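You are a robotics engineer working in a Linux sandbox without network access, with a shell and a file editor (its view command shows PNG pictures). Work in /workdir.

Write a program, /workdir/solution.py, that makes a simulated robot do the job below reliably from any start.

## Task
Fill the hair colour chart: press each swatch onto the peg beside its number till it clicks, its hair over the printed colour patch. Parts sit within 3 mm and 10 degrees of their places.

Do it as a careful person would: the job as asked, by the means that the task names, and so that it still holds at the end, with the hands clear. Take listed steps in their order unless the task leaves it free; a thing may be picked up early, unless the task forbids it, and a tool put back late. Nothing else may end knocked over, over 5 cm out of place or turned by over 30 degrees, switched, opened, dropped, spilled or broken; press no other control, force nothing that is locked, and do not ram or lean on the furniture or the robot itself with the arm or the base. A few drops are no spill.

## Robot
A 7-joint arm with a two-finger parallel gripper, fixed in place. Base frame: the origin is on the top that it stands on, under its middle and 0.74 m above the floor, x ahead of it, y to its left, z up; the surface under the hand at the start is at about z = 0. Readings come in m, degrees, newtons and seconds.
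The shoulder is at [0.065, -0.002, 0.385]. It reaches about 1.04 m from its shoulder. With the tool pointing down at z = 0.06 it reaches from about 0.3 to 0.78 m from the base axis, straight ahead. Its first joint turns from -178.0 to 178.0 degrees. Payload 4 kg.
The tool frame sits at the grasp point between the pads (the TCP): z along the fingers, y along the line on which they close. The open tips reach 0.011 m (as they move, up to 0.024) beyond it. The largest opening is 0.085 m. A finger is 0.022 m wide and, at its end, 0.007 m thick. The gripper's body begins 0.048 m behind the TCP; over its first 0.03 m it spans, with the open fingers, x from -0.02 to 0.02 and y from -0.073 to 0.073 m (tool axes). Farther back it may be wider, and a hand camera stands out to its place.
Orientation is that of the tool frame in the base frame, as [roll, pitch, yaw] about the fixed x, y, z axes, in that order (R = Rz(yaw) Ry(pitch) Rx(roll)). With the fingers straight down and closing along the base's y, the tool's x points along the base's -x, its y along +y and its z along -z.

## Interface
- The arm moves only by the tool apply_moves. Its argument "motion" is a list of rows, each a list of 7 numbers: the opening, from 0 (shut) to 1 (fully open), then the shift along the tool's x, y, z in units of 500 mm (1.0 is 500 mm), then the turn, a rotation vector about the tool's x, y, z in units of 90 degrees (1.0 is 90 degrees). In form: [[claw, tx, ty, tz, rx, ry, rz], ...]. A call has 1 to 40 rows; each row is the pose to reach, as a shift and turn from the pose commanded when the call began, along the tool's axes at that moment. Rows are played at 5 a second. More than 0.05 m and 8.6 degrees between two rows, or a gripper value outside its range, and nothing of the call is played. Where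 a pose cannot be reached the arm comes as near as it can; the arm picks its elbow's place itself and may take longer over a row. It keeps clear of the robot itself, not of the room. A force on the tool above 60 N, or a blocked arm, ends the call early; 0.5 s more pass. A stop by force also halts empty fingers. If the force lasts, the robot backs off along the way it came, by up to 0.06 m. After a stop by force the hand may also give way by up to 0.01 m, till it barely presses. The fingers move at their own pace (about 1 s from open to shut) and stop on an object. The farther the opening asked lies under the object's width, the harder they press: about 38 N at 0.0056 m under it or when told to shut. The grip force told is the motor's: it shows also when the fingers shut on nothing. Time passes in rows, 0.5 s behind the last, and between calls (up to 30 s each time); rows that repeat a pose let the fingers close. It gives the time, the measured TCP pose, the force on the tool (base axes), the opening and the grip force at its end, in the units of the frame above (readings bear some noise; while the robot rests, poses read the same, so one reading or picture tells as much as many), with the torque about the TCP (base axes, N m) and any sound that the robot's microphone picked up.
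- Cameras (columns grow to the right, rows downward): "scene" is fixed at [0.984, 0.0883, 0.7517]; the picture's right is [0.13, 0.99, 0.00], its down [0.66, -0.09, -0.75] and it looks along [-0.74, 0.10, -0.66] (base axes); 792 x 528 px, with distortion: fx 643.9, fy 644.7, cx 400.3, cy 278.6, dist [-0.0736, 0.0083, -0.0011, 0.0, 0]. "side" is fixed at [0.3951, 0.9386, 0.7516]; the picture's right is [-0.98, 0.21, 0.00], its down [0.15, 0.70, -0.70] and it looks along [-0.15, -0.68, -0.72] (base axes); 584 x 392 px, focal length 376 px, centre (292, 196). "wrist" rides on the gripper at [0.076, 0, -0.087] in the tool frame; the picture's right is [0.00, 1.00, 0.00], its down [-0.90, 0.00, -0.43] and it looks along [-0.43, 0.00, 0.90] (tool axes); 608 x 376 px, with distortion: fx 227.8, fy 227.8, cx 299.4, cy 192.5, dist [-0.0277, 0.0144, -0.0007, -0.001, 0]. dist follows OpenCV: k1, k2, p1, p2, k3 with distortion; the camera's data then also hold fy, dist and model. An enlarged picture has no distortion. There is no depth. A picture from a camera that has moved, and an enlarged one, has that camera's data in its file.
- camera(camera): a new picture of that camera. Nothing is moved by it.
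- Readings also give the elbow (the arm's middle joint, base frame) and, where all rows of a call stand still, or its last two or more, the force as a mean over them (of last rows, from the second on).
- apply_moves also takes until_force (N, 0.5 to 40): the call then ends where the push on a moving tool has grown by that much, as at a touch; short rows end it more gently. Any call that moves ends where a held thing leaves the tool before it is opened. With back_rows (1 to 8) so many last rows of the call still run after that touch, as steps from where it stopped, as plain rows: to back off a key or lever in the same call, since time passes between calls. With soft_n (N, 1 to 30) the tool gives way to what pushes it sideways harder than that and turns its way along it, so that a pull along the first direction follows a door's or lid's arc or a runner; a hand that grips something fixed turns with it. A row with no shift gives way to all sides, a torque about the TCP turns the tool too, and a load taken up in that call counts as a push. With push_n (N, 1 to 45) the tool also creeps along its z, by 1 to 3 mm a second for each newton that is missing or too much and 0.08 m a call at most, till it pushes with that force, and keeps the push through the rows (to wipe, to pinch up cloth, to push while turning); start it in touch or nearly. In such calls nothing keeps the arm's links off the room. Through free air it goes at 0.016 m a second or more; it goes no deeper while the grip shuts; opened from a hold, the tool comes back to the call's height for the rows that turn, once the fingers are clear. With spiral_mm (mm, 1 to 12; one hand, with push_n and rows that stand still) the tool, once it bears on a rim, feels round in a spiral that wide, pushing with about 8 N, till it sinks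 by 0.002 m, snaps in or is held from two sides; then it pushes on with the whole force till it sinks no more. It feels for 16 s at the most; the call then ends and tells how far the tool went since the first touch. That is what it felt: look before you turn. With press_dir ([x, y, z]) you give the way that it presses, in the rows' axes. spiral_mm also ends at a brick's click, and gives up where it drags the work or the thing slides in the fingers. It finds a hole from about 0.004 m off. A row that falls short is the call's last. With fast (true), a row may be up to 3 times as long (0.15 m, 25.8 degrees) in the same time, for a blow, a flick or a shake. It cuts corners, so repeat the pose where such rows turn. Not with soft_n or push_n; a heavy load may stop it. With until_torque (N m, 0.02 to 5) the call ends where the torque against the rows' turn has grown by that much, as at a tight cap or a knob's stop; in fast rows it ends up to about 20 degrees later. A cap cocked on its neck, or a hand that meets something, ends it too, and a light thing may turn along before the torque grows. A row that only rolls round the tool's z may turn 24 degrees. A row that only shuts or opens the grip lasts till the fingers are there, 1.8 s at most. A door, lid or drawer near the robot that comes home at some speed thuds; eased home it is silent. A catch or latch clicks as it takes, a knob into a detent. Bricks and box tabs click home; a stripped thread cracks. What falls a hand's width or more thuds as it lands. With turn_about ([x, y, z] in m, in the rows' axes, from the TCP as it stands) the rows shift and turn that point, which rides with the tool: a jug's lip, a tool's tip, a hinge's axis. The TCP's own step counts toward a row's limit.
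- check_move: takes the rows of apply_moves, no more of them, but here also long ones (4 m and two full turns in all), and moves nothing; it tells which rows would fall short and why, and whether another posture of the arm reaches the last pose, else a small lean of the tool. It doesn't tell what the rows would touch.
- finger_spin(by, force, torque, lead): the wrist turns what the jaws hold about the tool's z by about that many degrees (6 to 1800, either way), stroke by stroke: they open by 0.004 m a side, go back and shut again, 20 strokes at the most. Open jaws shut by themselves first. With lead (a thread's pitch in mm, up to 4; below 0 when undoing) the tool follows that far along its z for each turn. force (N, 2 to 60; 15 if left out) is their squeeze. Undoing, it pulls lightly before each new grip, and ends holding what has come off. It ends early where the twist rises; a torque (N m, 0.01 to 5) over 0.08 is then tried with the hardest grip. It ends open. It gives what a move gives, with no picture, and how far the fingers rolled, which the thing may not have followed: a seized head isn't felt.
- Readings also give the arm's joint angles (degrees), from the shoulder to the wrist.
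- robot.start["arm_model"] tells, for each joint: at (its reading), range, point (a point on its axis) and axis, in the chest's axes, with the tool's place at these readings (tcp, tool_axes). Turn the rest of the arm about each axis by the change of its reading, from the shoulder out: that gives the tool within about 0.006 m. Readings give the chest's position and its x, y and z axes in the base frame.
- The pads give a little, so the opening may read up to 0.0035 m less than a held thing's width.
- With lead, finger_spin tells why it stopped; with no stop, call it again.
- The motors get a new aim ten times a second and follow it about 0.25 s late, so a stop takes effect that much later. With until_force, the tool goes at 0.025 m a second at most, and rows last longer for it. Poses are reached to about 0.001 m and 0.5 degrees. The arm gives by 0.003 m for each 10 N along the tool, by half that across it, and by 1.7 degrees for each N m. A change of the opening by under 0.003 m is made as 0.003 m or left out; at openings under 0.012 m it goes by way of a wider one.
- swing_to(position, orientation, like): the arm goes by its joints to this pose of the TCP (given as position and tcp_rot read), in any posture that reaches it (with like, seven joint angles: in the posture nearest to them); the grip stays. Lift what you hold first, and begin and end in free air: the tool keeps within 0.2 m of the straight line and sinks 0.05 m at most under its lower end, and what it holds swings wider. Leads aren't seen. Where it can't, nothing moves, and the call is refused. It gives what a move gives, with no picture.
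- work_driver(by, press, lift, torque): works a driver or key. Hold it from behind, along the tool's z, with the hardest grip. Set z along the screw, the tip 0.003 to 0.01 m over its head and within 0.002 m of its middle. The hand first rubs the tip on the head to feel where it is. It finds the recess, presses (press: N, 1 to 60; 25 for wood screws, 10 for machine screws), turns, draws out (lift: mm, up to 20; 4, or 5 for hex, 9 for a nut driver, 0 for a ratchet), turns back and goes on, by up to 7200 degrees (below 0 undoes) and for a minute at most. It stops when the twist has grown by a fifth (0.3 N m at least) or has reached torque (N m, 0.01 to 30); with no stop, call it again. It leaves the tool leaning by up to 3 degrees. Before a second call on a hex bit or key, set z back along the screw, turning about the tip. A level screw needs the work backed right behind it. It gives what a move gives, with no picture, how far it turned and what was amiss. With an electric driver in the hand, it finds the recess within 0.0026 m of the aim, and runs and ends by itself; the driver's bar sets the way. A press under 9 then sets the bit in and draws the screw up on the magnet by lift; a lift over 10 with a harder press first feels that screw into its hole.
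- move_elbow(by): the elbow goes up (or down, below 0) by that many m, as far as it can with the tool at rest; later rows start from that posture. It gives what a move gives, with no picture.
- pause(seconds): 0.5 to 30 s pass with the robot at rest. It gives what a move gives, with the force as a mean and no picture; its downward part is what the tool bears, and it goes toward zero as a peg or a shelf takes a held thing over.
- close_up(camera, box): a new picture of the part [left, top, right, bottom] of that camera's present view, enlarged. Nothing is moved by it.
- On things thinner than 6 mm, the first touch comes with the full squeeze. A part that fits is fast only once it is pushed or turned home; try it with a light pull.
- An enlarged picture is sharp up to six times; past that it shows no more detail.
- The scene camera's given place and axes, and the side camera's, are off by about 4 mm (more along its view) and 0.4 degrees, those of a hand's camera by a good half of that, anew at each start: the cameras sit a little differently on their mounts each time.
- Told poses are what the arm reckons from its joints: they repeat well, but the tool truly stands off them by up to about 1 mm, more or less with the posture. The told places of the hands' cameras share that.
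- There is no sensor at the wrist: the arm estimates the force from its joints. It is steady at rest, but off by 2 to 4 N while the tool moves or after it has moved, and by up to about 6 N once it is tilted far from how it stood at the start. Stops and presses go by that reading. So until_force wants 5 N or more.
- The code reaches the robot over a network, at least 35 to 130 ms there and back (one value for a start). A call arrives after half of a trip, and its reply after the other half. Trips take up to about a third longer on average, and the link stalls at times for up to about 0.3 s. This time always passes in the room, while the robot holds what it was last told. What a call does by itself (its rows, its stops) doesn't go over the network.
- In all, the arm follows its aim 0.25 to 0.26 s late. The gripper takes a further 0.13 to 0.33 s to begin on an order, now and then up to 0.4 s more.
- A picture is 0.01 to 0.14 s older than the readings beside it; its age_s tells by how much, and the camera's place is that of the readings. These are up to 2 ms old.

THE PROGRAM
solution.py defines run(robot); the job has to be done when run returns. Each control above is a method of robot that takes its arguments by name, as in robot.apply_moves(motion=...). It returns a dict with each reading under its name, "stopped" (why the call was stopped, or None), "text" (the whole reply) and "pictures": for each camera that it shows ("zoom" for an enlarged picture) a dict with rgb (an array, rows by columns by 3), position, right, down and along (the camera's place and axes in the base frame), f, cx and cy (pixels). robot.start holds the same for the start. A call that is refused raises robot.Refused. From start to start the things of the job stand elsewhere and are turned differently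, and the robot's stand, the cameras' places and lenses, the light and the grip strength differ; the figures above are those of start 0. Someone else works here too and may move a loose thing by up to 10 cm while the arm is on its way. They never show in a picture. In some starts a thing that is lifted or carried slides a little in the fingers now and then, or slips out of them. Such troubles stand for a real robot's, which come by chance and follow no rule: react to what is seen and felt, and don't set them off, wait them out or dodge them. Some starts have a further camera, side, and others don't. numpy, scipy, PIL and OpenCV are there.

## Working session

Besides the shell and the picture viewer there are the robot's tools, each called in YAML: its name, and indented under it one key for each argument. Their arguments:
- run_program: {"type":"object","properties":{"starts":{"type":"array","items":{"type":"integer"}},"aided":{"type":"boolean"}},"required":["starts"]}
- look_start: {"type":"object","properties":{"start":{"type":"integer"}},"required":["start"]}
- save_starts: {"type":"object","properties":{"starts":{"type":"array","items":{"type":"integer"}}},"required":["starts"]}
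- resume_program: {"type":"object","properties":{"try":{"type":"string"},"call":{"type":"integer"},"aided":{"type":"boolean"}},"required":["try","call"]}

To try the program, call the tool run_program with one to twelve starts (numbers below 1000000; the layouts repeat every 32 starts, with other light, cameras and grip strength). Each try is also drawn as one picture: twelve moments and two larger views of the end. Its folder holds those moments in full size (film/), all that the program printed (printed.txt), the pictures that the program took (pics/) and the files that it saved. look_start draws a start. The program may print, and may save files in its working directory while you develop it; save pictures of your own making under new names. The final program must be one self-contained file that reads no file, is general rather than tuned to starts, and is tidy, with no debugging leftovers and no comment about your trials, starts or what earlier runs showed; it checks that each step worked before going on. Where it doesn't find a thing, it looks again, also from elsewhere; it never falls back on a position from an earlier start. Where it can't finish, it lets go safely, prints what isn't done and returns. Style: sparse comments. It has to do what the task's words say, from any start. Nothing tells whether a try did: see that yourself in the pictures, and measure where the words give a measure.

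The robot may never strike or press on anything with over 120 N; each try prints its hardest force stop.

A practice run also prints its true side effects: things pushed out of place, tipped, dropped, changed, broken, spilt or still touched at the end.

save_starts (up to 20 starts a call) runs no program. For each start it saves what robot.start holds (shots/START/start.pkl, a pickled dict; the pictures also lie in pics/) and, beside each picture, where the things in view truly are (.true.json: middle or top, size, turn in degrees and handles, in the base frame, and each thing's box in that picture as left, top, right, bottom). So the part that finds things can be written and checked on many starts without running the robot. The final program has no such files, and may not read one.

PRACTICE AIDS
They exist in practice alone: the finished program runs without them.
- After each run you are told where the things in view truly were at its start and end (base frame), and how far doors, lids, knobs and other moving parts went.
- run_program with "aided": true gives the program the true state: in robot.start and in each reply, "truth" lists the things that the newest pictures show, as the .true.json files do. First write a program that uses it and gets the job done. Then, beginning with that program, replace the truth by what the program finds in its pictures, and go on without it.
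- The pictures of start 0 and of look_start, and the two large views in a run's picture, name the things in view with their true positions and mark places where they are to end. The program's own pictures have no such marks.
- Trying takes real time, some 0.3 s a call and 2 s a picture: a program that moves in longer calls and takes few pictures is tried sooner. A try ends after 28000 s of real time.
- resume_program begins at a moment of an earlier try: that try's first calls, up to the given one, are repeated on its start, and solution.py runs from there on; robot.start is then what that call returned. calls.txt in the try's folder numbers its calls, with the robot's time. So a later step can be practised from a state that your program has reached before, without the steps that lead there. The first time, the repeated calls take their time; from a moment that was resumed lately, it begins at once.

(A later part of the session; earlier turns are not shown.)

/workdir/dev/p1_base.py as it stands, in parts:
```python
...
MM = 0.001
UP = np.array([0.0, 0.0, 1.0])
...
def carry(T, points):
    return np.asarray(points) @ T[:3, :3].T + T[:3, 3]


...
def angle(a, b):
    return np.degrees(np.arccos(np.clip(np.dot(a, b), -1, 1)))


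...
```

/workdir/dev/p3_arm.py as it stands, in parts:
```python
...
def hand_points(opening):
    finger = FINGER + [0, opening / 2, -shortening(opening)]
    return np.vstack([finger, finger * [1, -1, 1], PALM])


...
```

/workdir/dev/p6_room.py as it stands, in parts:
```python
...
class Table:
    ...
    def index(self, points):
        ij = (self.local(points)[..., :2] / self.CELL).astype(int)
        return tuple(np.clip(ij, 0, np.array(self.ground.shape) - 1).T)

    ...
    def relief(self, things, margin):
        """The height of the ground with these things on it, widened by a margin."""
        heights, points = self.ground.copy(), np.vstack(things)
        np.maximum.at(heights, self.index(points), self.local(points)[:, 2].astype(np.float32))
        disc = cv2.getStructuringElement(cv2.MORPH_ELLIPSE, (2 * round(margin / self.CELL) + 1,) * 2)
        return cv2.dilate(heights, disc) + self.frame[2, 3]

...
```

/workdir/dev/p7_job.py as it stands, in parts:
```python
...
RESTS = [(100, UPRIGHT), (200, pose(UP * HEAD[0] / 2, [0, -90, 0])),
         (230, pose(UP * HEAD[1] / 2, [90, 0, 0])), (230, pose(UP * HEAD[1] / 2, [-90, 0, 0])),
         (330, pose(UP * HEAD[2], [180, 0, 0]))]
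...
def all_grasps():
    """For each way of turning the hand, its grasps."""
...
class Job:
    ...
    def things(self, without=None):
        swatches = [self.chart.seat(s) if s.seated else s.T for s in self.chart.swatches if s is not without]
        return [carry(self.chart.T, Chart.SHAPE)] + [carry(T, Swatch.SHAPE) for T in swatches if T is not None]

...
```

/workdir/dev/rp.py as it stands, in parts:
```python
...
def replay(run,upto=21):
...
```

```bash
cd /workdir; cat dev/p5_label.py dev/p4_chart.py dev/p6_room.py
```

```text
# ---------------------------------------------------------------- the swatches

def signature(ink, blob):
    """A blob's middle and stretch, and the spectrum of the ink on rings once that is undone."""
    values, vectors = np.linalg.eigh(np.cov(blob.T))
    stretch = vectors * np.sqrt(np.maximum(values, 1e-6)) @ vectors.T
    turns = np.radians(np.arange(0, 360, 3))
    rings = np.linspace(0.3, 2.3, 11)[:, None, None] * np.stack([np.cos(turns), np.sin(turns)], -1)
    seen = sample(ink, (blob.mean(0) + rings @ stretch)[..., ::-1])
    seen = (seen - seen.mean()) * np.sqrt(rings[:, :1, 0])
    return blob.mean(0), stretch, np.fft.rfft(seen / (np.linalg.norm(seen) + 1e-9))


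def tint(colour, paper):
    return np.log(colour / np.maximum(paper, 1) + 0.05)


class Face(Print):
    """The dark marks on one face of a head.

    stroke is a little more than their width, sag the face's slope when it lies uppermost.
    """

    def __init__(self, outlines, on_head, stroke, sag):
        super().__init__(outlines, 0.5 * MM)
        step = 0.3 * MM
        self.on_head, self.stroke, self.sag = on_head, stroke, sag
        self.window = np.ones((round(stroke / step) | 1,) * 2, np.uint8)
        ink, self.grid = render(outlines, HEAD[:2] / 2 - 1.8 * MM, step)
        self.ink = cv2.GaussianBlur(ink, (0, 0), 1.2)
        middle, stretch, self.spectrum = signature(self.ink, np.argwhere(ink > 0.5))
        self.middle, self.stretch = self.grid[0, 0] + flat(middle * step), stretch * step

    def poses(self, view, middle, affine):
        """The two poses, mirrored about the line of sight, that give this shape in the view."""
        spots = middle + np.vstack([[0, 0], affine.T * MM])
        rays = unit(view.rays(spots[:, ::-1]))
        slopes = (rays[1:] - rays[0]) / MM
        sides, sizes, _ = np.linalg.svd(slopes)
        sink = np.sqrt(1 - (sizes[1] / sizes[0]) ** 2) * sides[:, 1]
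        for sign in (1, -1):
            x, y = slopes / sizes[0] + sign * np.outer(sink, rays[0])
            turn = turn_of(np.column_stack([x, y, np.cross(x, y)]))
            yield view.T @ pose(rays[0] / sizes[0], turn) @ pose(-self.middle)

    def likeness(self, view, T):
        seen = sample(view.white, view.project(carry(T, self.grid)))
        seen = cv2.GaussianBlur(seen, (0, 0), 0.8)
        paper = cv2.morphologyEx(seen, cv2.MORPH_CLOSE, self.window)
        return correlation(-seen / (paper + 5), self.ink)

    def fit(self, view, T, turns):
        """The likeness and the swatch's pose, once the face is fitted to the view from T on."""
        T, _ = fit_pose([view], [self], T, [6 * MM] * 3 + turns, np.array([1.4, 1.1, 1.1]) * MM)
        return self.likeness(view, T), T @ inverse(self.on_head)


class Swatch:
    """A swatch's number, the colour of its hair, its peg and where it is now."""
    ON_HEAD, MIDDLE = pose(UP * HEAD), UP * HEAD / 2
    SOCKET = Face([rectangle(0, SOCKET_HALF)], pose(turn=[180, 0, 0]), 8 * MM, 0.32)
    HAIR = np.array([[x, y, 11.5 - x / 6] for x in (19, 24, 29, 34) for y in (-5, 0, 5)]) * MM
    SHAPE = np.vstack([block((-9, -12, 0), (9, 12, 16), 2), block((9, -10, 4), (20, 10, 13), 2),
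                       block((20, -10, 3), (30, 10, 10), 2), block((30, -8, 2), (40, 8, 6), 2)])

    def __init__(self, number, colour, peg):
        taller, wider, shift = LABEL_SETTING.get(number, (0, 0, 0))
        self.label = Face([o * [1 + taller / 100, 1 + wider / 100] + [0, shift * MM]
                           for o in typeset(number)], self.ON_HEAD, 5.2 * MM, 0.06)
        self.number, self.colour, self.peg = number, colour, peg
        self.T = self.last_seen = None
        self.seated, self.grain, self.facings, self.tries = False, np.inf, None, Counter()

    def colour_miss(self, view, T, face):
        """How far the picture is from coloured hair and a white head, with the swatch at T."""
        paper = sample(view.rgb, view.project(carry(T @ face.on_head, face.grid[::3, ::3])))
        paper = np.percentile(paper, 75, (0, 1))

        def misses(points, colour, shade, shown=True):
            pixels = view.project(carry(T, points))
            off = tint(sample(view.soft, pixels), paper) - colour
            off = 1.7 * off.std(1) + shade * np.abs(off.mean(1))
            return np.where(view.holds(pixels) & shown, off, 0.1 + shade).mean()

        to_eye = unit(carry(inverse(T), view.T[:3, 3])) * np.linspace(0, 0.05, 20)[:, None, None]
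        hidden = (np.abs(self.HAIR + to_eye - self.MIDDLE) < HEAD / 2).all(2).any(0)
        far_side = carry(face.on_head, flat(rectangle(0, HEAD[:2] / 2 - 2 * MM), 2 * MM - HEAD[2]))
        return misses(self.HAIR, self.colour, 0.3, ~hidden) + misses(far_side, 0, 0)

    def put(self, T, grain=np.inf, others=()):
        self.T, self.last_seen = T, carry(T, self.MIDDLE)
        self.grain, self.facings = grain, [T[:3, 2]] + [n for n in others if angle(n, T[:3, 2]) > 25]


class Sighting:
    """A face of a swatch in one view, with the poses that fit it and their merits."""

    def __init__(self, swatch, face, view, fits):
        self.swatch, self.face, self.view = swatch, face, view
        self.likeness, T = max(fits, key=lambda f: f[0])
        self.options = [(score - 0.08 * swatch.colour_miss(view, T, face), T) for score, T in fits]
        self.merit = max(merit for merit, _ in self.options)
        self.at = (T @ face.on_head)[:3, 3]
        self.sight = unit(self.at - view.T[:3, 3])
        self.grain = np.linalg.norm(self.at - view.T[:3, 3]) / view.f[0]

    def covers(self, pixel):
        return np.linalg.norm(self.view.project(self.at) - pixel) * self.grain < 10 * MM

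    def likeliest(self, facings=None):
        """The best pose; it faces as expected unless the picture speaks against that."""
        def doubt(choice):
            (merit, T), facing = choice
            askew = np.degrees(np.arccos(min(1, np.abs(T[2, :3]).max())))
            return angle(T[:3, 2], facing) + 0.4 * askew - 1200 * merit

        facings = facings or [self.face.on_head[2, 2] * unit(UP + self.face.sag * unit(flat(T[:2, 0])))
                              for _, T in self.options]
        (_, T), facing = min(itertools.product(self.options, facings), key=doubt)
        expected = turned(T @ self.face.on_head, turn_between(T[:3, 2], facing))
        likeness, expected = self.face.fit(self.view, expected, [0.01, 0.01, 5])
        return expected if likeness > self.likeness - 0.001 - 8 * self.grain else T


def ink_blobs(view, level, stroke):
    """The picture's ink, and the blobs and pairs of blobs that have the size of a number."""
    def per_mm(pixels):
        sinking = np.maximum(-(view.rays(pixels) @ view.T[2, :3]), 0.05)
        return view.f[0] * MM * sinking / (view.T[2, 3] - level)

    scale = per_mm(view.size / 2)[0]
    kernel = np.ones((2 * int(stroke / MM / 2 * scale + 1) + 1,) * 2, np.uint8)
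    smooth = cv2.GaussianBlur(view.rgb.mean(2), (0, 0), max(0.4, 0.15 * scale))
    ink = 1 - (smooth + 8) / (cv2.morphologyEx(smooth, cv2.MORPH_CLOSE, kernel) + 8)
    found = []
    for share in (0.5, 0.3):
        mask = ink > np.maximum(share * cv2.dilate(ink, kernel), 0.13)
        _, parts, stats, middles = cv2.connectedComponentsWithStats(mask.astype(np.uint8))
        middles = np.nan_to_num(middles)
        scales = per_mm(middles)
        areas, lengths = stats[:, 4] / scales ** 2, stats[:, 2:4].max(1) / scales
        blobs = {}
        for k in np.flatnonzero((areas > 6) & (areas < 170) & (lengths < 30) & (stats[:, 4] > 12)):
            left, top, width, height = stats[k, :4]
            blobs[k] = np.argwhere(parts[top:top + height, left:left + width] == k) + [top, left]
        found += [np.vstack([blobs[a], blobs[b]]) for a, b in itertools.combinations(blobs, 2)
                  if np.hypot(*(middles[a] - middles[b])) < 12.5 * scales[a]] + list(blobs.values())
    return cv2.GaussianBlur(ink, (0, 0), 0.25 * scale), found


def read_faces(view, wanted, level, heights):
    """Sightings of the wanted swatches' faces, near the height level and within heights."""
    swatches, faces = list(wanted), list(wanted.values())
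    ink, blobs = ink_blobs(view, level, faces[0].stroke)
    spectra = np.conj([face.spectrum for face in faces])
    eye = view.T[:3, 3]

    def plausible(T):
        return (heights[0] - 8 * MM < T[2, 3] < heights[1] + 8 * MM
                and angle(T[:3, 2], unit(eye - T[:3, 3])) < 71)

    found = []
    for blob in blobs:
        if any(s.likeness > 0.97 and s.covers(blob.mean(0)[::-1]) for s in found):
            continue
        middle, stretch, spectrum = signature(ink, blob)
        match = np.fft.irfft((spectra * spectrum).sum(1))
        peaks = ((match == ndimage.maximum_filter1d(match, 15, mode='wrap'))
                 & (match > max(0.62, match.max() - 0.12)))
        peaks = sorted(np.argwhere(peaks), key=lambda p: -match[tuple(p)])
        fits = defaultdict(list)
        for k, turn in peaks[:4]:
            face = faces[k]
            affine = stretch @ pose(turn=[0, 0, 3 * turn])[:2, :2] @ inverse(face.stretch)
            for T in face.poses(view, middle, affine):
                factor = (eye[2] - np.clip(T[2, 3], *heights)) / max(eye[2] - T[2, 3], MM)
                T[:3, 3] = eye + factor * (T[:3, 3] - eye)
                if abs(factor - 1) < 0.15 and face.likeness(view, T) > 0.6:
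                    likeness, T = face.fit(view, T, [15] * 3)
                    if likeness > 0.84 and plausible(T @ face.on_head):
                        fits[k].append((likeness, T))
        found += [Sighting(swatches[k], faces[k], view, fits[k]) for k in fits]
    return found


def distinct(sightings):
    best = []
    for s in sorted(sightings, key=lambda s: -s.merit):
        if s.merit > 0.83 and all(s.swatch is not o.swatch and not o.covers(s.view.project(s.at))
                                  for o in best):
            best.append(s)
    return best


# ---------------------------------------------------------------- the chart

def match_plan(view, layout, step, around, radius, headings):
    """Where a layout best matches the view's picture of a level plane: a score and a pose."""
    count = int(radius / step)
    axis = np.arange(-count, count + 1) * step
    plan = sample(cv2.GaussianBlur(view.white, (0, 0), 1),
                  view.project(carry(around, flat(lattice(axis, axis)))))
    plan += 20 * (plan == 0) * (np.indices(plan.shape).sum(0) // 3 % 2).astype(np.float32)
    best = (-1, around)
    for heading in headings:
        spin = cv2.getRotationMatrix2D((count, count), -heading, 1)
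        spun = cv2.warpAffine(plan, spin, plan.shape, borderMode=cv2.BORDER_REFLECT)
        _, score, _, corner = cv2.minMaxLoc(cv2.matchTemplate(spun, layout, cv2.TM_CCOEFF_NORMED))
        if score > best[0]:
            middle = (np.array(corner[::-1]) + np.array(layout.shape) // 2 - count) * step
            best = (score, around @ pose(turn=[0, 0, heading]) @ pose(flat(middle)))
    return best


def spot_chart(view):
    """The best match of the chart's layout in a picture: its score and a rough pose."""
    step = 4 * MM
    cells = lattice(np.arange(-26, 27) * step, np.arange(-42, 43) * step)

    def box(middle, half):
        return np.clip((half - np.abs(cells - middle)) / step + 0.5, 0, 1).prod(-1)

    layout = 0.45 + 0.55 * box(0, CHART_HALF)
    for peg in PEGS[:, :2]:
        layout -= 0.7 * box(peg + PATCH_AT, PATCH_HALF)
        layout -= 0.35 * box(peg + NUMBER_AT, np.array([8, 11]) * MM)
        layout -= 0.25 * box(peg, np.array([5, 6]) * MM)
    layout = cv2.GaussianBlur(layout.astype(np.float32), (0, 0), 0.7)
    return match_plan(view, layout, step, pose(UP * (MAT_THICK + CHART_THICK)), 0.88, range(0, 360, 3))


def patch_outline(peg):
    return rectangle(peg[:2] + PATCH_AT, PATCH_HALF)


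def calibrate(views, chart):
    """The wrist camera's offset from its told pose, the chart's pose, and the points that fit."""
    def place(x):
        mount, T = pose(x[:3], x[3:6]), chart @ pose(x[6:9], x[9:])
        return [inverse(view.told @ mount) @ T for view in views]

    patches = Print([patch_outline(peg) for peg in PEGS], 2.9 * MM)
    x, hits = fit(views, [patches] * len(views), place,
                  [4 * MM] * 3 + [0.4] * 3 + [10 * MM, 10 * MM, 3 * MM, 0.1, 0.1, 3],
                  np.array([8, 8, 5, 3, 1.5, 1.5]) * MM)
    return pose(x[:3], x[3:6]), chart @ pose(x[6:9], x[9:]), hits


class Chart:
    """The chart's pose, and what is printed beside each peg."""
    NUMBERS = [str(n) for n in range(1, 100)]
    SHAPE = np.vstack([block(flat(-CHART_HALF, -CHART_THICK) / MM, flat(CHART_HALF) / MM, 1.9)]
                      + [peg + block((-3, -5, 7), (3, 5, 8), 2) for peg in PEGS])

    def __init__(self, T, views):
        self.T = T
        drawn = [render(self.outlines(n), np.array([11, 14]) * MM, 0.5 * MM) for n in self.NUMBERS]
        inks = np.array([cv2.GaussianBlur(ink, (0, 0), 1).ravel() for ink, _ in drawn])
        self.inks, self.grid = unit(inks - inks.mean(1, keepdims=True)), drawn[0][1]
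        self.swatches = [self.read_field(views, peg) for peg in PEGS]
        self.labels = {swatch: swatch.label for swatch in self.swatches}

    @staticmethod
    def outlines(number, at=0):
        return [o * CHART_TYPE_SCALE[len(number)] + at for o in typeset(number)]

    def read_number(self, view, T, peg):
        pixels = view.project(carry(T, peg + flat(NUMBER_AT) + self.grid))
        seen = sample(view.white, pixels).ravel()
        scores = self.inks @ unit(seen.mean() - seen) * view.holds(pixels).all()
        return scores.max(), self.NUMBERS[scores.argmax()]

    def read_field(self, views, peg):
        score, number = max(self.read_number(view, self.T, peg) for view in views)
        colours = []
        for view in views:
            paper = view.project(carry(self.T, peg + flat(NUMBER_AT) + self.grid))
            patch = view.project(carry(self.T, peg + flat(PATCH_AT) + 0.45 * self.grid))
            if view.holds(paper).all() and view.holds(patch).all():
                colours.append(tint(np.median(sample(view.rgb, patch), (0, 1)),
                                    np.percentile(sample(view.rgb, paper), 75, (0, 1))))
        if score < 0.85 or not colours:
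            raise Setback('a number on the chart is unreadable')
        return Swatch(number, min(colours, key=np.min), peg)

    def seat(self, swatch):
        return self.T @ pose(swatch.peg)

    def numbers(self):
        return [o for s in self.swatches for o in self.outlines(s.number, s.peg[:2] + NUMBER_AT)]

    def legible(self, view, T):
        readings = [(s, *self.read_number(view, T, s.peg)) for s in self.swatches]
        return [s for s, score, number in readings if score > 0.85 and number == s.number]

    def track(self, view, guess=None):
        """Refits the pose to the view, from the last one or a guess; False if that doesn't fit."""
        ink = Print(self.numbers() + [patch_outline(s.peg) for s in self.swatches if not s.seated], MM)
        start, tilt = (self.T, 0.03) if guess is None else (guess, 2)
        T, hits = fit_pose([view], [ink], start, [3 * MM] * 3 + [tilt, tilt, 1],
                           np.array([3, 2.5, 1.5, 1]) * MM)
        found = hits[0] > 150 and len(self.legible(view, T)) >= (1 if guess is None else 3)
        if found:
            self.T = T
        return found

    def find_again(self, view):
        ink = render(self.numbers(), CHART_HALF, 2 * MM)[0]
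        layout = cv2.GaussianBlur(ink, (0, 0), 3) - cv2.GaussianBlur(ink, (0, 0), 0.5)
        return self.track(view, match_plan(view, layout, 2 * MM, self.T, 0.36, range(-90, 91))[1])


# ---------------------------------------------------------------- the table top

def chroma(rgb):
    logs = np.log(rgb + 4)
    return logs - logs.mean(-1, keepdims=True)


def ground_masks(view, site):
    """The pixels that show bare mat and bare table; their colours are taken from round the site."""
    def commonest(xs, ys):
        quarter = lattice(np.linspace(*xs, 8), np.linspace(*ys, 16)).reshape(-1, 1, 2)
        spots = (quarter * rectangle(0, MM)).reshape(-1, 2)
        pixels = view.project(carry(site, flat(spots, -CHART_THICK)))
        seen = sample(view.soft, pixels)
        seen = seen[view.holds(pixels) & (seen.max(1) > 70)]
        close = np.linalg.norm(chroma(seen) - chroma(seen)[:, None], axis=2) < 0.05
        return seen[close[close.sum(1).argmax()]].mean(0) if len(seen) > 20 else np.full(3, 200)

    paper = chroma(commonest((0, 90), (0, 155)))
    hues = chroma(view.soft) - paper
    masks = []
    for colour in commonest((0, 70), (180, 340)), commonest((130, 220), (0, 400)):
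        hue = chroma(colour) - paper
        masks.append((np.linalg.norm(hues - 1.2 * hue, axis=2) < 0.65 * np.linalg.norm(hue))
                     & (view.soft.sum(2) > 0.35 * colour.sum()))
    return masks


class Table:
    """The space round the site. It counts as taken until bare ground was seen through it."""
    CELL, VOXEL = 2 * MM, 6 * MM
    HALF, TALLEST = np.array([0.45, 0.72]), 0.18

    def __init__(self, site):
        self.site = site
        self.frame = raised(site, -MAT_THICK - CHART_THICK)
        axes = [(np.arange(-n, n) + 0.5) * self.CELL for n in np.round(self.HALF / self.CELL)]
        self.cells = carry(self.frame, flat(lattice(*axes)))
        self.levels = np.arange(self.VOXEL / 2, self.TALLEST, self.VOXEL)
        self.voxels = self.cells[1::3, 1::3, None] + UP * self.levels[:, None]
        self.taken = np.ones(self.voxels.shape[:3], bool)
        self.seen = np.zeros((2,) + self.cells.shape[:2], bool)
        self.ground = np.zeros(self.cells.shape[:2], np.float32)
        self.distances = None

    def local(self, points):
        return carry(inverse(self.frame), points) + flat(self.HALF)

    def index(self, points):
        ij = (self.local(points)[..., :2] / self.CELL).astype(int)
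        return tuple(np.clip(ij, 0, np.array(self.ground.shape) - 1).T)

    def carve(self, view, known):
        """Frees the space in front of bare ground and known things; returns where small things lie."""
        bare = np.any(ground_masks(view, self.site), 0).astype(np.uint8)
        for points in known:
            pixels = view.project(points)
            pixels = pixels[view.holds(pixels, -20)]
            if len(pixels):
                outline = cv2.convexHull(np.round(pixels).astype(np.int32))
                cv2.polylines(cv2.fillConvexPoly(bare, outline, 1), [outline], True, 1, 3)
        bare = cv2.morphologyEx(bare, cv2.MORPH_CLOSE, np.ones((5, 5), np.uint8))
        _, parts, stats, middles = cv2.connectedComponentsWithStats(1 - bare)
        rays = view.rays(np.nan_to_num(middles)) @ view.T[:3, :3].T
        depths = (view.T[2, 3] - self.frame[2, 3] - HEAD[2]) / np.maximum(-rays[:, 2], 0.01)
        sizes = np.sqrt(stats[:, 4]) * depths / view.f[0]
        reach = 2 * int(0.008 * view.f[0]) + 1
        free = cv2.erode(bare | (sizes < 0.07)[parts], np.ones((reach, reach), np.uint8))

        pixels = view.project(self.voxels[self.taken])
        columns, rows = np.clip(pixels + 0.5, 0, view.size - 1).astype(int).T
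        self.taken[self.taken] = ~(view.holds(pixels) & (free[rows, columns] > 0))
        self.distances = None
        return list((view.T[:3, 3] + rays * depths[:, None])[(sizes > 0.011) & (sizes < 0.07)])

    def room(self, points):
        """How far each point is from anything bulky; below zero inside it."""
        if self.distances is None:
            supported = ndimage.maximum_filter(self.taken[..., self.levels < 0.09].any(-1), 5)
            bulk = self.taken & supported[..., None]
            self.distances = (ndimage.distance_transform_edt(~bulk) - 0.5) * self.VOXEL
        local = self.local(points)
        beside = ndimage.map_coordinates(self.distances, local.T / self.VOXEL - 0.5, order=1, mode='nearest')
        return np.maximum(beside, local[:, 2] - self.TALLEST)

    def trace_mat(self, view):
        pixels = view.project(self.cells + UP * MAT_THICK)
        for seen, mask in zip(self.seen, ground_masks(view, self.site)):
            seen |= sample(mask.astype(np.float32), pixels) > 0.5
        mat = ndimage.binary_opening(self.seen[0] & ~self.seen[1], iterations=4)
        parts = ndimage.label(mat)[0]
        near = (np.abs(carry(inverse(self.site), self.cells)[..., :2]) < CHART_HALF + 0.05).all(-1)
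        corners = np.argwhere(mat & np.isin(parts, np.unique(parts[near])))[:, ::-1]
        self.ground[:] = 0
        if len(corners):
            outline = cv2.boxPoints(cv2.minAreaRect(corners.astype(np.float32)))
            cv2.fillConvexPoly(self.ground, np.round(outline * 16).astype(np.int32), MAT_THICK, shift=4)

    def relief(self, things, margin):
        """The height of the ground with these things on it, widened by a margin."""
        heights, points = self.ground.copy(), np.vstack(things)
        np.maximum.at(heights, self.index(points), self.local(points)[:, 2].astype(np.float32))
        disc = cv2.getStructuringElement(cv2.MORPH_ELLIPSE, (2 * round(margin / self.CELL) + 1,) * 2)
        return cv2.dilate(heights, disc) + self.frame[2, 3]

    def clearance(self, relief, points):
        return (points[:, 2] - relief[self.index(points)]).min()

    def clear(self, relief, body, poses, above, beside):
        """Whether the body stays this far above the relief and beside bulky things."""
        return all(self.clearance(relief, points) > above and self.room(points).min() > beside
                   for points in (carry(T, body) for T in poses))

    def free_spots(self, relief, radius=0.06):
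        window = np.ones((2 * int(radius / self.CELL) + 1,) * 2, np.uint8)
        even = (cv2.dilate(relief, window) - cv2.erode(relief, window) < MM)[::12, ::12]
        spots = np.column_stack([self.cells[::12, ::12][even][:, :2], relief[::12, ::12][even]])
        return spots[self.room(spots) > radius]
```

```bash
cd /workdir; cat dev/z_trace.py dev/z_hard.py dev/pl.sh dev/rp.py dev/lv.py
```

```text
# ---- DEV TRACE
import time as _time, traceback as _tb, pickle as _pickle
np.set_printoptions(suppress=True, precision=1, linewidth=200)
_J = []; _D = [0]; _LOG = []; _SUM = []
def _p(*a): print(f"{_J[0].arm.state['time'] if _J else 0:6.1f}", ' ' * _D[0], *a)
def _T(T): return f"{T[:3, 3] * 1000} tilt{angle(T[:3, 2], UP):.1f} yaw{np.degrees(np.arctan2(T[1, 0], T[0, 0])):.1f}" if T is not None else None
def _wrap(cls, name, post=None, quiet=False):
    f = getattr(cls, name)
    def g(self, *a, **k):
        tag = name + ' ' + ' '.join(x.number for x in a if isinstance(x, Swatch))
        if not quiet: _p(tag)
        _D[0] += 1
        try: r = f(self, *a, **k)
        except Setback as e:
            if name == 'fit_swatch': _SUM.append(f"{a[0].number}@{_J[0].arm.state['time']:.0f}: {str(e)[:60]}")
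            raise
        finally: _D[0] -= 1
        if post:
            o = post(self, r, *a, **k)
            if o: _p(tag, '->', o)
        return r
    setattr(cls, name, g)
for _n in 'find_chart survey search check_chart pick insert press_home fit_swatch recover inspect'.split(): _wrap(Job, _n)
_wrap(Job, 'set_down', lambda j, r, s: _SUM.append(f'{s.number} laid {j.grasp.kind[0]}{j.grasp.kind[1]}') or _T(s.T))
_wrap(Job, 'learn_chart', lambda j, r, *a: f"{_T(j.chart.T)} mount {j.arm.mount[:3, 3] * 1000} {turn_of(j.arm.mount)} {[s.number for s in j.chart.swatches]}")
_wrap(Job, 'observe', lambda j, r, t, h, u=None: f"h{h} " + ('; '.join(f"{s.number} {_T(s.T)}" for s in r) if len(r) < 3 else ' '.join(s.number for s in r)), True)
_take = Job.take
def _tk(j, s, g, *a):
    _p('take', s.number, f"{g.kind} cost {g.cost:.0f} hold {g.holding[:3, 3] * 1000} joints {np.round(j.arm.state['joint angles'])}"); return _take(j, s, g, *a)
Job.take = _tk
_wrap(Job, 'measure_hold', lambda j, r, s: f"{j.holding[:3, 3] * 1000} z {np.degrees(j.holding[:2, 2])} y {np.degrees(j.holding[0, 1]):.1f} w {j.arm.state['width']}", True)
_wrap(Job, 'on_peg', lambda j, r, s, T: gap(T, j.chart.seat(s))[0] < 0.02 and f"{r} {(inverse(j.chart.seat(s)) @ T)[:3, 3] * 1000} {turn_of(inverse(j.chart.seat(s)) @ T)}", True)
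_wrap(Job, 'face', lambda j, r, *a, **k: not r and f'FAILED {a} {k}', True)
_wrap(Chart, 'track', lambda c, r, v, *a: f"{r} {_T(c.T)} legible {len(c.legible(v, c.T))}", True)
_wrap(Arm, 'settle', lambda a, r, T: f"{(a.T - T)[:3, 3] * 1000} {gap(a.T, T)[1]:.1f}deg F{a.state['ft_force']} w {a.state['width']}", True)
_wrap(Arm, 'feel', lambda a, r, *x: f"{a.T[:3, 3] * 1000} F{a.state['ft_force']} {a.state['stopped']}", True)
_wrap(Arm, 'grip', lambda a, r, o: f"{r} F{a.state['ft_force']}", True)
def _keep(a, v, *x):
    _LOG.append((f"{a.state['time']:.0f}", dict(rgb=v.rgb.astype(np.uint8), position=v.T[:3, 3], right=v.T[:3, 0], down=v.T[:3, 1], along=v.T[:3, 2], f=v.f[0], fy=v.f[1], cx=v.centre[0] + .5, cy=v.centre[1] + .5, dist=v.dist, tool=a.T)))
    return f'#{len(_LOG) - 1}'
_wrap(Arm, 'look', _keep, True)
_press = Arm.press; _PR = [False]
def _pp(self, *a):
    _PR[0] = True
    try: return _press(self, *a)
    finally: _PR[0] = False
Arm.press = _pp
class _Robot:
    def __init__(self, r): self.r = r; self.snaps = self.swings = 0; self.peak = 0
    def __getattr__(self, n): return getattr(self.r, n)
    def check_move(self, **k):
        try: r = self.r.check_move(**k)
        except self.r.Refused as e: _p('CHECK REFUSED', e); raise
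        if 'fall short' in r['text']: _p('CHECK', r['text'].replace('\n', ' ')[:260])
        return r
    def swing_to(self, **k):
        was = np.round(_J[0].arm.state['joint angles'])
        try: r = self.r.swing_to(**k)
        except self.r.Refused as e: _p('SWING REFUSED', e); _SUM.append('swing refused'); raise
        _p('swing', was, np.round(r['joint angles']), r['position'], r['time'], r['stopped']); self.swings += 1; return r
    def apply_moves(self, **k):
        r = self.r.apply_moves(**k)
        h = re.findall('heard:.*', r['text']); self.snaps += 'snap' in str(h); self.peak = max(self.peak, np.linalg.norm(r['ft_force']))
        if _PR[0] or h or (r['stopped'] and k.get('until_force') != TOUCH): _p('  move', np.array(r['position']) * 1000, r['ft_force'], r['width'], r['stopped'] or '', *h)
        return r
_init = Job.__init__
def _ji(self, robot): _init(self, robot); _J.append(self)
Job.__init__ = _ji
_run = run
def run(robot):
    R = _Robot(robot)
    try: _run(R)
    except Exception: _SUM.append(_tb.format_exc()[-900:])
    j = _J[0]
    _pickle.dump(dict(log=_LOG, taken=j.table and np.packbits(j.table.taken), site=j.table and j.table.site, chart=j.chart and j.chart.T, colours=j.chart and {s.number: s.colour for s in j.chart.swatches}), open('log.pkl', 'wb'))
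    print(' ' * 2500)
    print('SUMMARY t', j.arm.state['time'], 'snaps', R.snaps, 'swings', R.swings, f'peak {R.peak:.0f}', 'left', j.chart and [s.number for s in j.chart.swatches if not s.seated], _SUM)


def _work(self, numbers):
    for n in numbers:
        s = next(s for s in self.chart.swatches if s.number == n)
        for _ in range(4):
            try:
                self.fit_swatch(s); break
            except Setback as e:
                print(f'Swatch {n}: {e}'); self.recover()
def _upset(self, n, chain):
    s = next(s for s in self.chart.swatches if s.number == n)
    keep, rests = self.grasps, list(RESTS)
    try:
        for k in chain:
            RESTS[:] = [rests[k]]
            self.grasps = all_grasps()
            self.pick(s); self.set_down(s)
            if self.face(s.last_seen, self.heading(), 0.2): self.arm.look(s.last_seen, 0.05)
    except Setback as e:
        print('UPSET FAILED', e); _SUM.append(f'upset {n} {e}'); self.recover()
    finally:
        self.grasps = keep; RESTS[:] = rests
    s.T = None
def _fill(self):
    self.find_chart(); self.survey()
    if next(s for s in self.chart.swatches if s.number == '39').T is None: return _work(self, ['39'])
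    names = ['10', '48', '7', '75', '45', '8', '4']
    np.random.default_rng(int(self.chart.T[0, 3] * 1e6)).shuffle(names)
    for n, chain in zip(names, ([1, 4], [2], [1])):
        _upset(self, n, chain); _work(self, [n])
Job.fill = _fill
#!/bin/bash
# pl.sh run t0 t1
grep -v '^ *$' /workdir/runs/$1/printed.txt | sed 's/stopped in row \([0-9]*\): the force on the tool changed.*/TOUCH \1/; s/; the commanded pose.*//; s/  */ /g' | cut -c1-${W:-170} | awk -v a=$2 -v b=$3 '{if($1+0>0)t=$1+0} t>=a&&t<=b{ if(/look ->/){printf "%s ", $NF; next}; print}'
"""replay(run): a Job with chart, table and swatches from a run's logged pictures"""
import os; os.chdir('/workdir/dev')
exec(''.join(open(f).read() for f in 'p1_base.py p2_view.py p3_arm.py p5_label.py p4_chart.py p6_room.py p7_job.py'.split()))
import pickle,time,sys,json,glob,types
from mont import mont
np.set_printoptions(suppress=True,linewidth=160,precision=3)
def D(T): return None if T is None else f"{np.round(T[:3,3]*1000,1)} tilt{angle(T[:3,2],UP):.1f} yaw{np.degrees(np.arctan2(T[1,0],T[0,0])):.0f}"
def replay(run,upto=21):
    L=pickle.load(open(f'../runs/{run}/log.pkl','rb')); n=int(run.split('start')[1])%32
    j=Job(types.SimpleNamespace(start=pickle.load(open(f'../shots/{n}/start.pkl','rb'))))
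    V=[View(p) for _,p in L['log'][:upto]]
    fixed=[View(dict(json.load(open(f)),rgb=cv2.imread(f[:-4]+'png')[...,::-1])) for f in glob.glob(f'../runs/{run}/pics/000_s*.json')]
    j.arm.mount=calibrate(V[1:9:2],L['site'])[0]
    for v in V[:9]: v.T=v.told@j.arm.mount
    j.chart=Chart(L['site'],V[1:9:2]); j.table=Table(L['site'])
    for v in fixed+V[2:9:2]: j.hints+=j.table.carve(v,j.things())
    for v in V[2:9:2]: j.table.trace_mat(v)
    for k in range(9,upto-1,2):
        pair=sorted(V[k:k+2],key=lambda v:v.f[0]); j.arm.look=lambda *a:pair.pop()
        j.scan(L['site'][:3,3],0)
    j.L=L; j.sw={s.number:s for s in j.chart.swatches}
    return j
import sys,pickle,cv2,os
sys.path.insert(0,'/workdir/dev')
from mont import mont
ims=[]
for a in sys.argv[2:]:
    if not a.isdigit(): L=pickle.load(open(f'/workdir/runs/{a}/log.pkl','rb'))['log']; continue
    n,p=L[int(a)]; i=p['rgb'][:,:,::-1].copy(); cv2.putText(i,f'{a} t{n}',(3,14),0,0.5,(255,0,255),1); ims.append(i)
sz=os.environ.get('SZ'); sz=tuple(map(int,sz.split('x'))) if sz else None
mont(ims,'/workdir/v/m.png',int(sys.argv[1]),sz)
```

```bash
cd /workdir; W=150 dev/pl.sh 014_start19 50 260 | head -120
```

```text
#21  57.0 observe 39 -> h0.07 39 [236.1 -16.9 12.9] tilt88.8 yaw-82.7
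 57.0 pick 39
#22  58.7 observe 39 -> h0.055 39 [236. -17. 12.9] tilt85.7 yaw-81.0
#23  58.7 observe 39 -> h0.022 39 [237.2 -17. 14.3] tilt84.9 yaw-81.0
 62.7 take 39 ('faces', 165, 0, 0) cost 27 hold [-2. 23.3 8. ] joints [-38. 44. -8. 141. -27. 15. -22.]
 67.6 grip -> 0.0164 F[0.5, -0.3, 1.1]
 69.2 insert 39
 69.2 set_down 39
 75.5 feel -> [518.8 86.7 37.7] F[1.1, 0.4, 0.6] TOUCH 9
 76.7 grip -> 0.0248 F[1.4, 0.3, 0.2]
 77.8 set_down 39 -> [520.2 94.3 12.3] tilt90.0 yaw0.3
 77.8 pick 39
#24  85.0 observe -> h0.055 39 [522.1 95.2 13.2] tilt90.0 yaw0.3
#25  85.0 observe -> h0.022 39 [522. 95. 13.2] tilt90.0 yaw0.3
 92.7 take 39 ('faces', 180, 0, 0) cost 0 hold [ 0. 19. 8.] joints [ 6. 51. -5. 94. 5. 41. -14.]
 97.5 grip -> 0.016 F[0.9, -1.4, -1.4]
 97.5 insert 39
 97.5 set_down 39
 102.8 feel -> [520.2 86.4 31.6] F[1.2, -0.4, 0.2] TOUCH 11
 104.0 grip -> 0.0248 F[1.4, -0.6, -0.2]
 105.2 set_down 39 -> [520.2 94.3 12.3] tilt90.0 yaw0.3
 105.2 pick 39
#26  111.8 observe -> h0.055 39 [521.5 94.7 13.2] tilt90.0 yaw0.3
#27  111.8 observe -> h0.022 39 [521.5 94.6 13.1] tilt90.0 yaw0.3
 118.7 take 39 ('faces', 195, 0, 0) cost 0 hold [-4.9 18.3 8. ] joints [ 14. 44. 2. 114. 3. 12. -15.]
 123.7 grip -> 0.016 F[-1.4, -0.2, 0.0]
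 123.7 insert 39
 123.7 set_down 39
 129.0 feel -> [515.5 85.8 30.3] F[-1.7, -0.3, 0.1] TOUCH 11
 130.2 grip -> 0.0248 F[-1.5, -0.3, -0.3]
 131.3 set_down 39 -> [520.2 94.3 12.3] tilt90.0 yaw0.3
 131.3 pick 39
#28  138.2 observe -> h0.055 39 [522.4 93.9 13. ] tilt90.0 yaw0.3
#29  138.2 observe -> h0.022 39 [522.3 94. 12.9] tilt90.0 yaw0.3
 145.8 take 39 ('faces', 210, 0, 0) cost 0 hold [-9.5 16.4 8. ] joints [ 20. 46. 6. 132. -7. -21. -10.]
 150.6 grip -> 0.016 F[-3.0, -0.7, -1.8]
 152.1 insert 39
 152.1 set_down 39
 156.6 feel -> [511.6 86. 28.7] F[-1.6, -0.5, 0.4] TOUCH 11
 157.7 grip -> 0.0248 F[-1.6, -0.5, 0.2]
 158.9 set_down 39 -> [520.2 94.3 12.3] tilt90.0 yaw0.3
 158.9 pick 39
#30  165.9 observe -> h0.055 39 [521.8 94.3 13.3] tilt90.0 yaw0.3
#31  165.9 observe -> h0.022 39 [521.9 93.9 13.4] tilt90.0 yaw0.3
 171.0 take 39 ('ends', 90, 0, 0) cost 40 hold [15.5 15.9 6. ] joints [ 16. 53. 12. 91. -15. 44. -87.]
 176.2 grip -> 0.0488 F[0.7, 0.5, 1.5]
 176.2 insert 39
 176.2 set_down 39
 181.6 feel -> [535.9 88.2 28.7] F[0.0, -1.2, 1.0] TOUCH 11
 182.7 grip -> 0.058 F[0.2, -1.2, 0.4]
 183.9 set_down 39 -> [520.2 94.3 12.3] tilt90.0 yaw0.3
 183.9 pick 39
#32  188.7 observe -> h0.055 39 [522.3 94.7 13.1] tilt90.0 yaw0.3
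#33  188.7 observe -> h0.022 39 [522.3 94.7 13. ] tilt90.0 yaw0.3
 198.7 take 39 ('ends', 90, 0, 180) cost 40 hold [15.5 15.9 6. ] joints [ -9. 58. -32. 90. 35. 48. 53.]
 204.3 grip -> 0.0488 F[-0.6, 0.0, 1.2]
 204.3 insert 39
 204.3 set_down 39
 209.6 feel -> [535.7 88.7 28.4] F[-0.4, -2.8, 1.0] TOUCH 11
 210.8 grip -> 0.058 F[-0.3, -3.0, 0.5]
 212.0 set_down 39 -> [520.2 94.3 12.3] tilt90.0 yaw0.3
Swatch 39: no grasp suits its peg
 212.0 recover 
 212.0 fit_swatch 39
 212.0 pick 39
#34  221.6 observe -> h0.055 39 [521.8 94.9 13.1] tilt90.0 yaw0.3
#35  221.6 observe -> h0.022 39 [521.9 94.9 13. ] tilt90.0 yaw0.3
#36  226.3 observe -> h0.055 39 [521.3 94.6 13.1] tilt90.0 yaw0.3
#37  226.3 observe -> h0.022 39 [521.2 94.6 13.1] tilt90.0 yaw0.3
 226.3 take 39 ('ends', 75, 0, 0) cost 40 hold [15.5 15.3 10.1] joints [ 0. 53. 2. 93. -24. 42. -70.]
 232.2 grip -> 0.0488 F[1.6, -0.4, 0.3]
 233.8 insert 39
 233.8 set_down 39
 238.2 feel -> [535.9 84.2 27.9] F[-0.5, 0.2, 0.7] TOUCH 11
 239.4 grip -> 0.058 F[-0.4, 0.5, 0.1]
 240.6 set_down 39 -> [520.2 94.3 12.3] tilt90.0 yaw0.3
 240.6 pick 39
#38  245.0 observe -> h0.055 39 [522. 95.2 13.2] tilt90.0 yaw0.3
#39  245.0 observe -> h0.022 39 [522. 95. 13.1] tilt90.0 yaw0.3
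#40  254.9 observe 39 -> h0.055 39 [521.1 94.9 12.4] tilt90.6 yaw0.8
#41  254.9 observe 39 -> h0.022 39 [521.2 95.6 13. ] tilt91.3 yaw0.8
 254.9 take 39 ('ends', 105, 0, 180) cost 40 hold [15.5 15.3 1.9] joints [ 6. 59. -26. 84. 41. 59. 41.]
```

```bash
cd /workdir; for r in 014_start0 014_start19 014_start42 014_start57; do grep SUMMARY runs/$r/printed.txt; done; cat dev/t17.py
```

```text
SUMMARY t 447.4 snaps 2 swings 0 peak 39 left ['1', '4', '7', '10', '26', '34', '39', '45', '48', '52', '57', '63', '71'] ['upset 75 the hand has no room round it', '10 laid ends45', '10@170: it is no longer where it was', '10@214: it is no longer where it was', '10@258: it is no longer where it was', '10@301: it is no longer where it was', '8 laid head45', '8 laid hair45']
SUMMARY t 510.9 snaps 1 swings 0 peak 27 left ['1', '4', '7', '8', '10', '26', '34', '45', '48', '52', '57', '63', '71', '75'] ['39 laid faces165', '39 laid faces180', '39 laid faces195', '39 laid faces210', '39 laid ends90', '39 laid ends90', '39@212: no grasp suits its peg', '39 laid ends75', '39 laid ends105', '39 laid ends75', '39 laid ends120', '39 laid ends105', '39 laid faces180', '39@392: no grasp suits its peg', '39 laid faces195', '39 laid faces195', '39 laid ends45']
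SUMMARY t 484.2 snaps 2 swings 1 peak 38 left ['1', '7', '8', '10', '26', '34', '39', '45', '48', '52', '57', '63', '71'] ['4 laid head45', 'upset 4 the hand has no room round it', '4 laid hair45', '48 laid ends45', '48@304: it is no longer where it was', '48@347: it is no longer where it was', '48@391: it is no longer where it was', '48@434: it is no longer where it was', 'upset 75 the hand has no room round it']
SUMMARY t 198.3 snaps 3 swings 1 peak 41 left ['1', '4', '8', '26', '34', '39', '45', '52', '57', '63', '71', '75'] ['upset 48 the hand has no room round it', 'upset 10 the hand has no room round it', 'upset 7 it is no longer where it was']
from rp import *
j=replay('011_start49'); s=j.sw['1']; tb=j.table
print(D(inverse(tb.site)@s.T), (inverse(tb.site)@s.T)[:3,2])
for z in (0.005,0.02,0.04,0.06,0.08,0.1,0.12,0.16):
    print(z,np.round(tb.room(carry(tb.frame,[[0.08,y/1000,z] for y in range(-445,-395,5)]))*1000))
s.put(pose([*s.T[:2,3],0.0094],[0,0,21])@pose(turn=[0,3.5,0]))
nar=tb.relief(j.things(s),2*MM)
print(tb.clearance(tb.relief(j.things(s),0),carry(s.T,Swatch.SHAPE)))
R=[]
for f in j.grasps:
    T=s.T@f[0].holding
    if angle(T[:3,2],-UP)>60: continue
    for g in f:
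        p=carry(s.T@g.holding,hand_points(g.opening)); a,b=tb.clearance(nar,p)*1000,tb.room(p).min()*1000
        R.append((round(min(a,b),1),round(a,1),round(b,1),g.kind,round(g.cost),j.arm.within_reach(T),g.rest[0]))
for r in sorted([r for r in R if r[5]],reverse=True)[:12]: print(*r)
```

```bash
cd /workdir/dev; cat > t20.py <<'E'
from rp import *
j=replay('014_start19'); s=j.sw['39']; tb=j.table
G=all_grasps()
names=['up','stand','sideA','sideB','down']
for a,(ca,A) in enumerate(RESTS):
  for b,(cb,B) in enumerate(RESTS):
    if cb>=ca: continue
    R=[]
    for f in G:
        for g in f:
            h=carry(g.holding,hand_points(g.opening))
            la,lb=(angle((r@g.holding)[:3,2],-UP) for r in (A,B))
            za,zb=(carry(r,h)[:,2].min()*1000 for r in (A,B))
            if la<61 and lb<61 and za>-1 and zb>-4: R.append((round(g.cost),g.kind,np.round(g.holding[:3,3]*1000,1),round(la),round(lb),round(za,1),round(zb,1)))
    print(names[a],'->',names[b])
    for r in sorted(R,key=lambda r:-min(r[5]-1.2,r[6]+2.5))[:8]: print('  ',*r)
print(tb.frame[2,3], tb.relief(j.things(s),2*MM)[tb.index(np.array([[0.52,0.094,0]]))])
E
python3 t20.py
```

```text
stand -> up
   79 ('hair', 32, 0, 180) [26.9  0.  34.2] 58 32 14.8 9.5
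   79 ('hair', 45, 0, 0) [32.6  0.  31.9] 45 45 18.2 8.5
   79 ('hair', 45, 0, 180) [32.6  0.  31.9] 45 45 18.2 8.5
   61 ('hair', 32, 0, 180) [25.9  0.  32.5] 58 32 13.8 7.8
   67 ('hair', 32, 0, 180) [30.3  0.  32. ] 58 32 18.2 7.4
   79 ('hair', 60, 0, 0) [38.4  0.  27.9] 30 60 22.7 7.2
   61 ('hair', 45, 0, 0) [31.2  0.  30.5] 45 45 16.8 7.1
   61 ('hair', 45, 0, 180) [31.2  0.  30.5] 45 45 16.8 7.1
sideA -> up
   99 ('ends', 60, 0, 0) [15.5 15.8 24.4] 30 60 7.0 6.0
   87 ('ends', 60, 0, 0) [15.5 17.8 20.9] 30 60 9.0 2.5
   87 ('ends', 32, 0, 180) [15.5 15.5 23.3] 58 32 8.8 2.4
   83 ('ends', 45, 0, 0) [15.5 16.2 22.2] 45 45 7.9 1.9
   83 ('ends', 45, 0, 180) [15.5 16.2 22.2] 45 45 7.9 1.9
   83 ('ends', 32, 0, 180) [15.5 12.1 25.4] 58 32 5.4 4.5
   69 ('ends', 60, 0, 0) [15.5 16.1 19.9] 30 60 7.2 1.5
   81 ('ends', 60, 0, 0) [15.5 14.1 23.4] 30 60 5.2 5.0
sideA -> stand
   47 ('faces', 120, 0, 180) [20.5 16.4  8. ] 60 30 7.7 4.5
   47 ('faces', 150, 0, 0) [16.4 20.5  8. ] 30 60 7.5 4.7
   43 ('faces', 135, 0, 0) [18.4 18.4  8. ] 45 45 6.7 3.7
   43 ('faces', 135, 0, 180) [18.4 18.4  8. ] 45 45 6.7 3.7
   29 ('faces', 120, 0, 180) [18.8 15.4  8. ] 60 30 6.7 2.8
   59 ('faces', 120, 0, 180) [18.5 19.9  8. ] 60 30 11.1 2.5
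   29 ('faces', 150, 0, 0) [15.4 18.8  8. ] 30 60 5.8 3.7
   59 ('faces', 150, 0, 0) [19.9 18.5  8. ] 30 60 5.5 8.1
sideB -> up
   99 ('ends', 300, 0, 180) [ 15.5 -15.8  24.4] 30 60 7.0 6.0
   87 ('ends', 300, 0, 180) [ 15.5 -17.8  20.9] 30 60 9.0 2.5
   87 ('ends', -32, 0, 0) [ 15.5 -15.5  23.3] 58 32 8.8 2.4
   83 ('ends', 315, 0, 0) [ 15.5 -16.2  22.2] 45 45 7.9 1.9
   83 ('ends', 315, 0, 180) [ 15.5 -16.2  22.2] 45 45 7.9 1.9
   83 ('ends', -32, 0, 0) [ 15.5 -12.1  25.4] 58 32 5.4 4.5
   69 ('ends', 300, 0, 180) [ 15.5 -16.1  19.9] 30 60 7.2 1.5
   81 ('ends', 300, 0, 180) [ 15.5 -14.1  23.4] 30 60 5.2 5.0
sideB -> stand
   47 ('faces', 60, 0, 0) [ 20.5 -16.4   8. ] 60 30 7.7 4.5
   47 ('faces', 32, 0, 180) [ 17.2 -19.9   8. ] 32 58 7.0 4.9
   43 ('faces', 45, 0, 0) [ 18.4 -18.4   8. ] 45 45 6.7 3.7
   43 ('faces', 45, 0, 180) [ 18.4 -18.4   8. ] 45 45 6.7 3.7
   29 ('faces', 60, 0, 0) [ 18.8 -15.4   8. ] 60 30 6.7 2.8
   59 ('faces', 60, 0, 0) [ 18.5 -19.9   8. ] 60 30 11.1 2.5
   29 ('faces', 32, 0, 180) [ 16.1 -18.2   8. ] 32 58 5.3 3.8
   25 ('faces', 45, 0, 0) [ 16.9 -16.9   8. ] 45 45 5.3 2.3
down -> up
down -> stand
   79 ('hair', 150, 0, 0) [ 26.    0.  -18.4] 30 60 9.7 14.4
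   79 ('hair', 135, 0, 0) [ 32.6   0.  -15.9] 45 45 8.5 18.2
   79 ('hair', 135, 0, 180) [ 32.6   0.  -15.9] 45 45 8.5 18.2
   61 ('hair', 150, 0, 0) [ 25.    0.  -16.7] 30 60 8.0 13.4
   67 ('hair', 150, 0, 0) [ 29.5   0.  -16.4] 30 60 7.7 17.9
   79 ('hair', 120, 0, 180) [ 38.4   0.  -11.9] 60 30 7.2 22.7
   61 ('hair', 135, 0, 0) [ 31.2   0.  -14.5] 45 45 7.1 16.8
   61 ('hair', 135, 0, 180) [ 31.2   0.  -14.5] 45 45 7.1 16.8
down -> sideA
   99 ('ends', 120, 0, 180) [ 15.5  15.8 -12.4] 60 30 10.0 7.0
   81 ('ends', 120, 0, 180) [ 15.5  14.1 -11.4] 60 30 9.0 5.2
   83 ('ends', 150, 0, 0) [ 15.5  11.4 -13.8] 30 60 9.0 5.0
   87 ('ends', 135, 0, 0) [ 15.5  13.3 -13. ] 45 45 8.7 5.0
   87 ('ends', 135, 0, 180) [ 15.5  13.3 -13. ] 45 45 8.7 5.0
   69 ('ends', 135, 0, 0) [ 15.5  11.9 -11.6] 45 45 7.3 3.6
   69 ('ends', 135, 0, 180) [ 15.5  11.9 -11.6] 45 45 7.3 3.6
   67 ('ends', 120, 0, 180) [ 15.5  12.3 -10.4] 60 30 8.0 3.5
down -> sideB
   99 ('ends', 240, 0, 0) [ 15.5 -15.8 -12.4] 60 30 10.0 7.0
   81 ('ends', 240, 0, 0) [ 15.5 -14.1 -11.4] 60 30 9.0 5.2
   83 ('ends', 210, 0, 180) [ 15.5 -11.4 -13.8] 30 60 9.0 5.0
   87 ('ends', 225, 0, 0) [ 15.5 -13.3 -13. ] 45 45 8.7 5.0
   87 ('ends', 225, 0, 180) [ 15.5 -13.3 -13. ] 45 45 8.7 5.0
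   69 ('ends', 225, 0, 0) [ 15.5 -11.9 -11.6] 45 45 7.3 3.6
   69 ('ends', 225, 0, 180) [ 15.5 -11.9 -11.6] 45 45 7.3 3.6
   65 ('ends', 210, 0, 180) [ 15.5 -10.4 -12.1] 30 60 7.2 4.0
0.000309045285923102 [0.]
```

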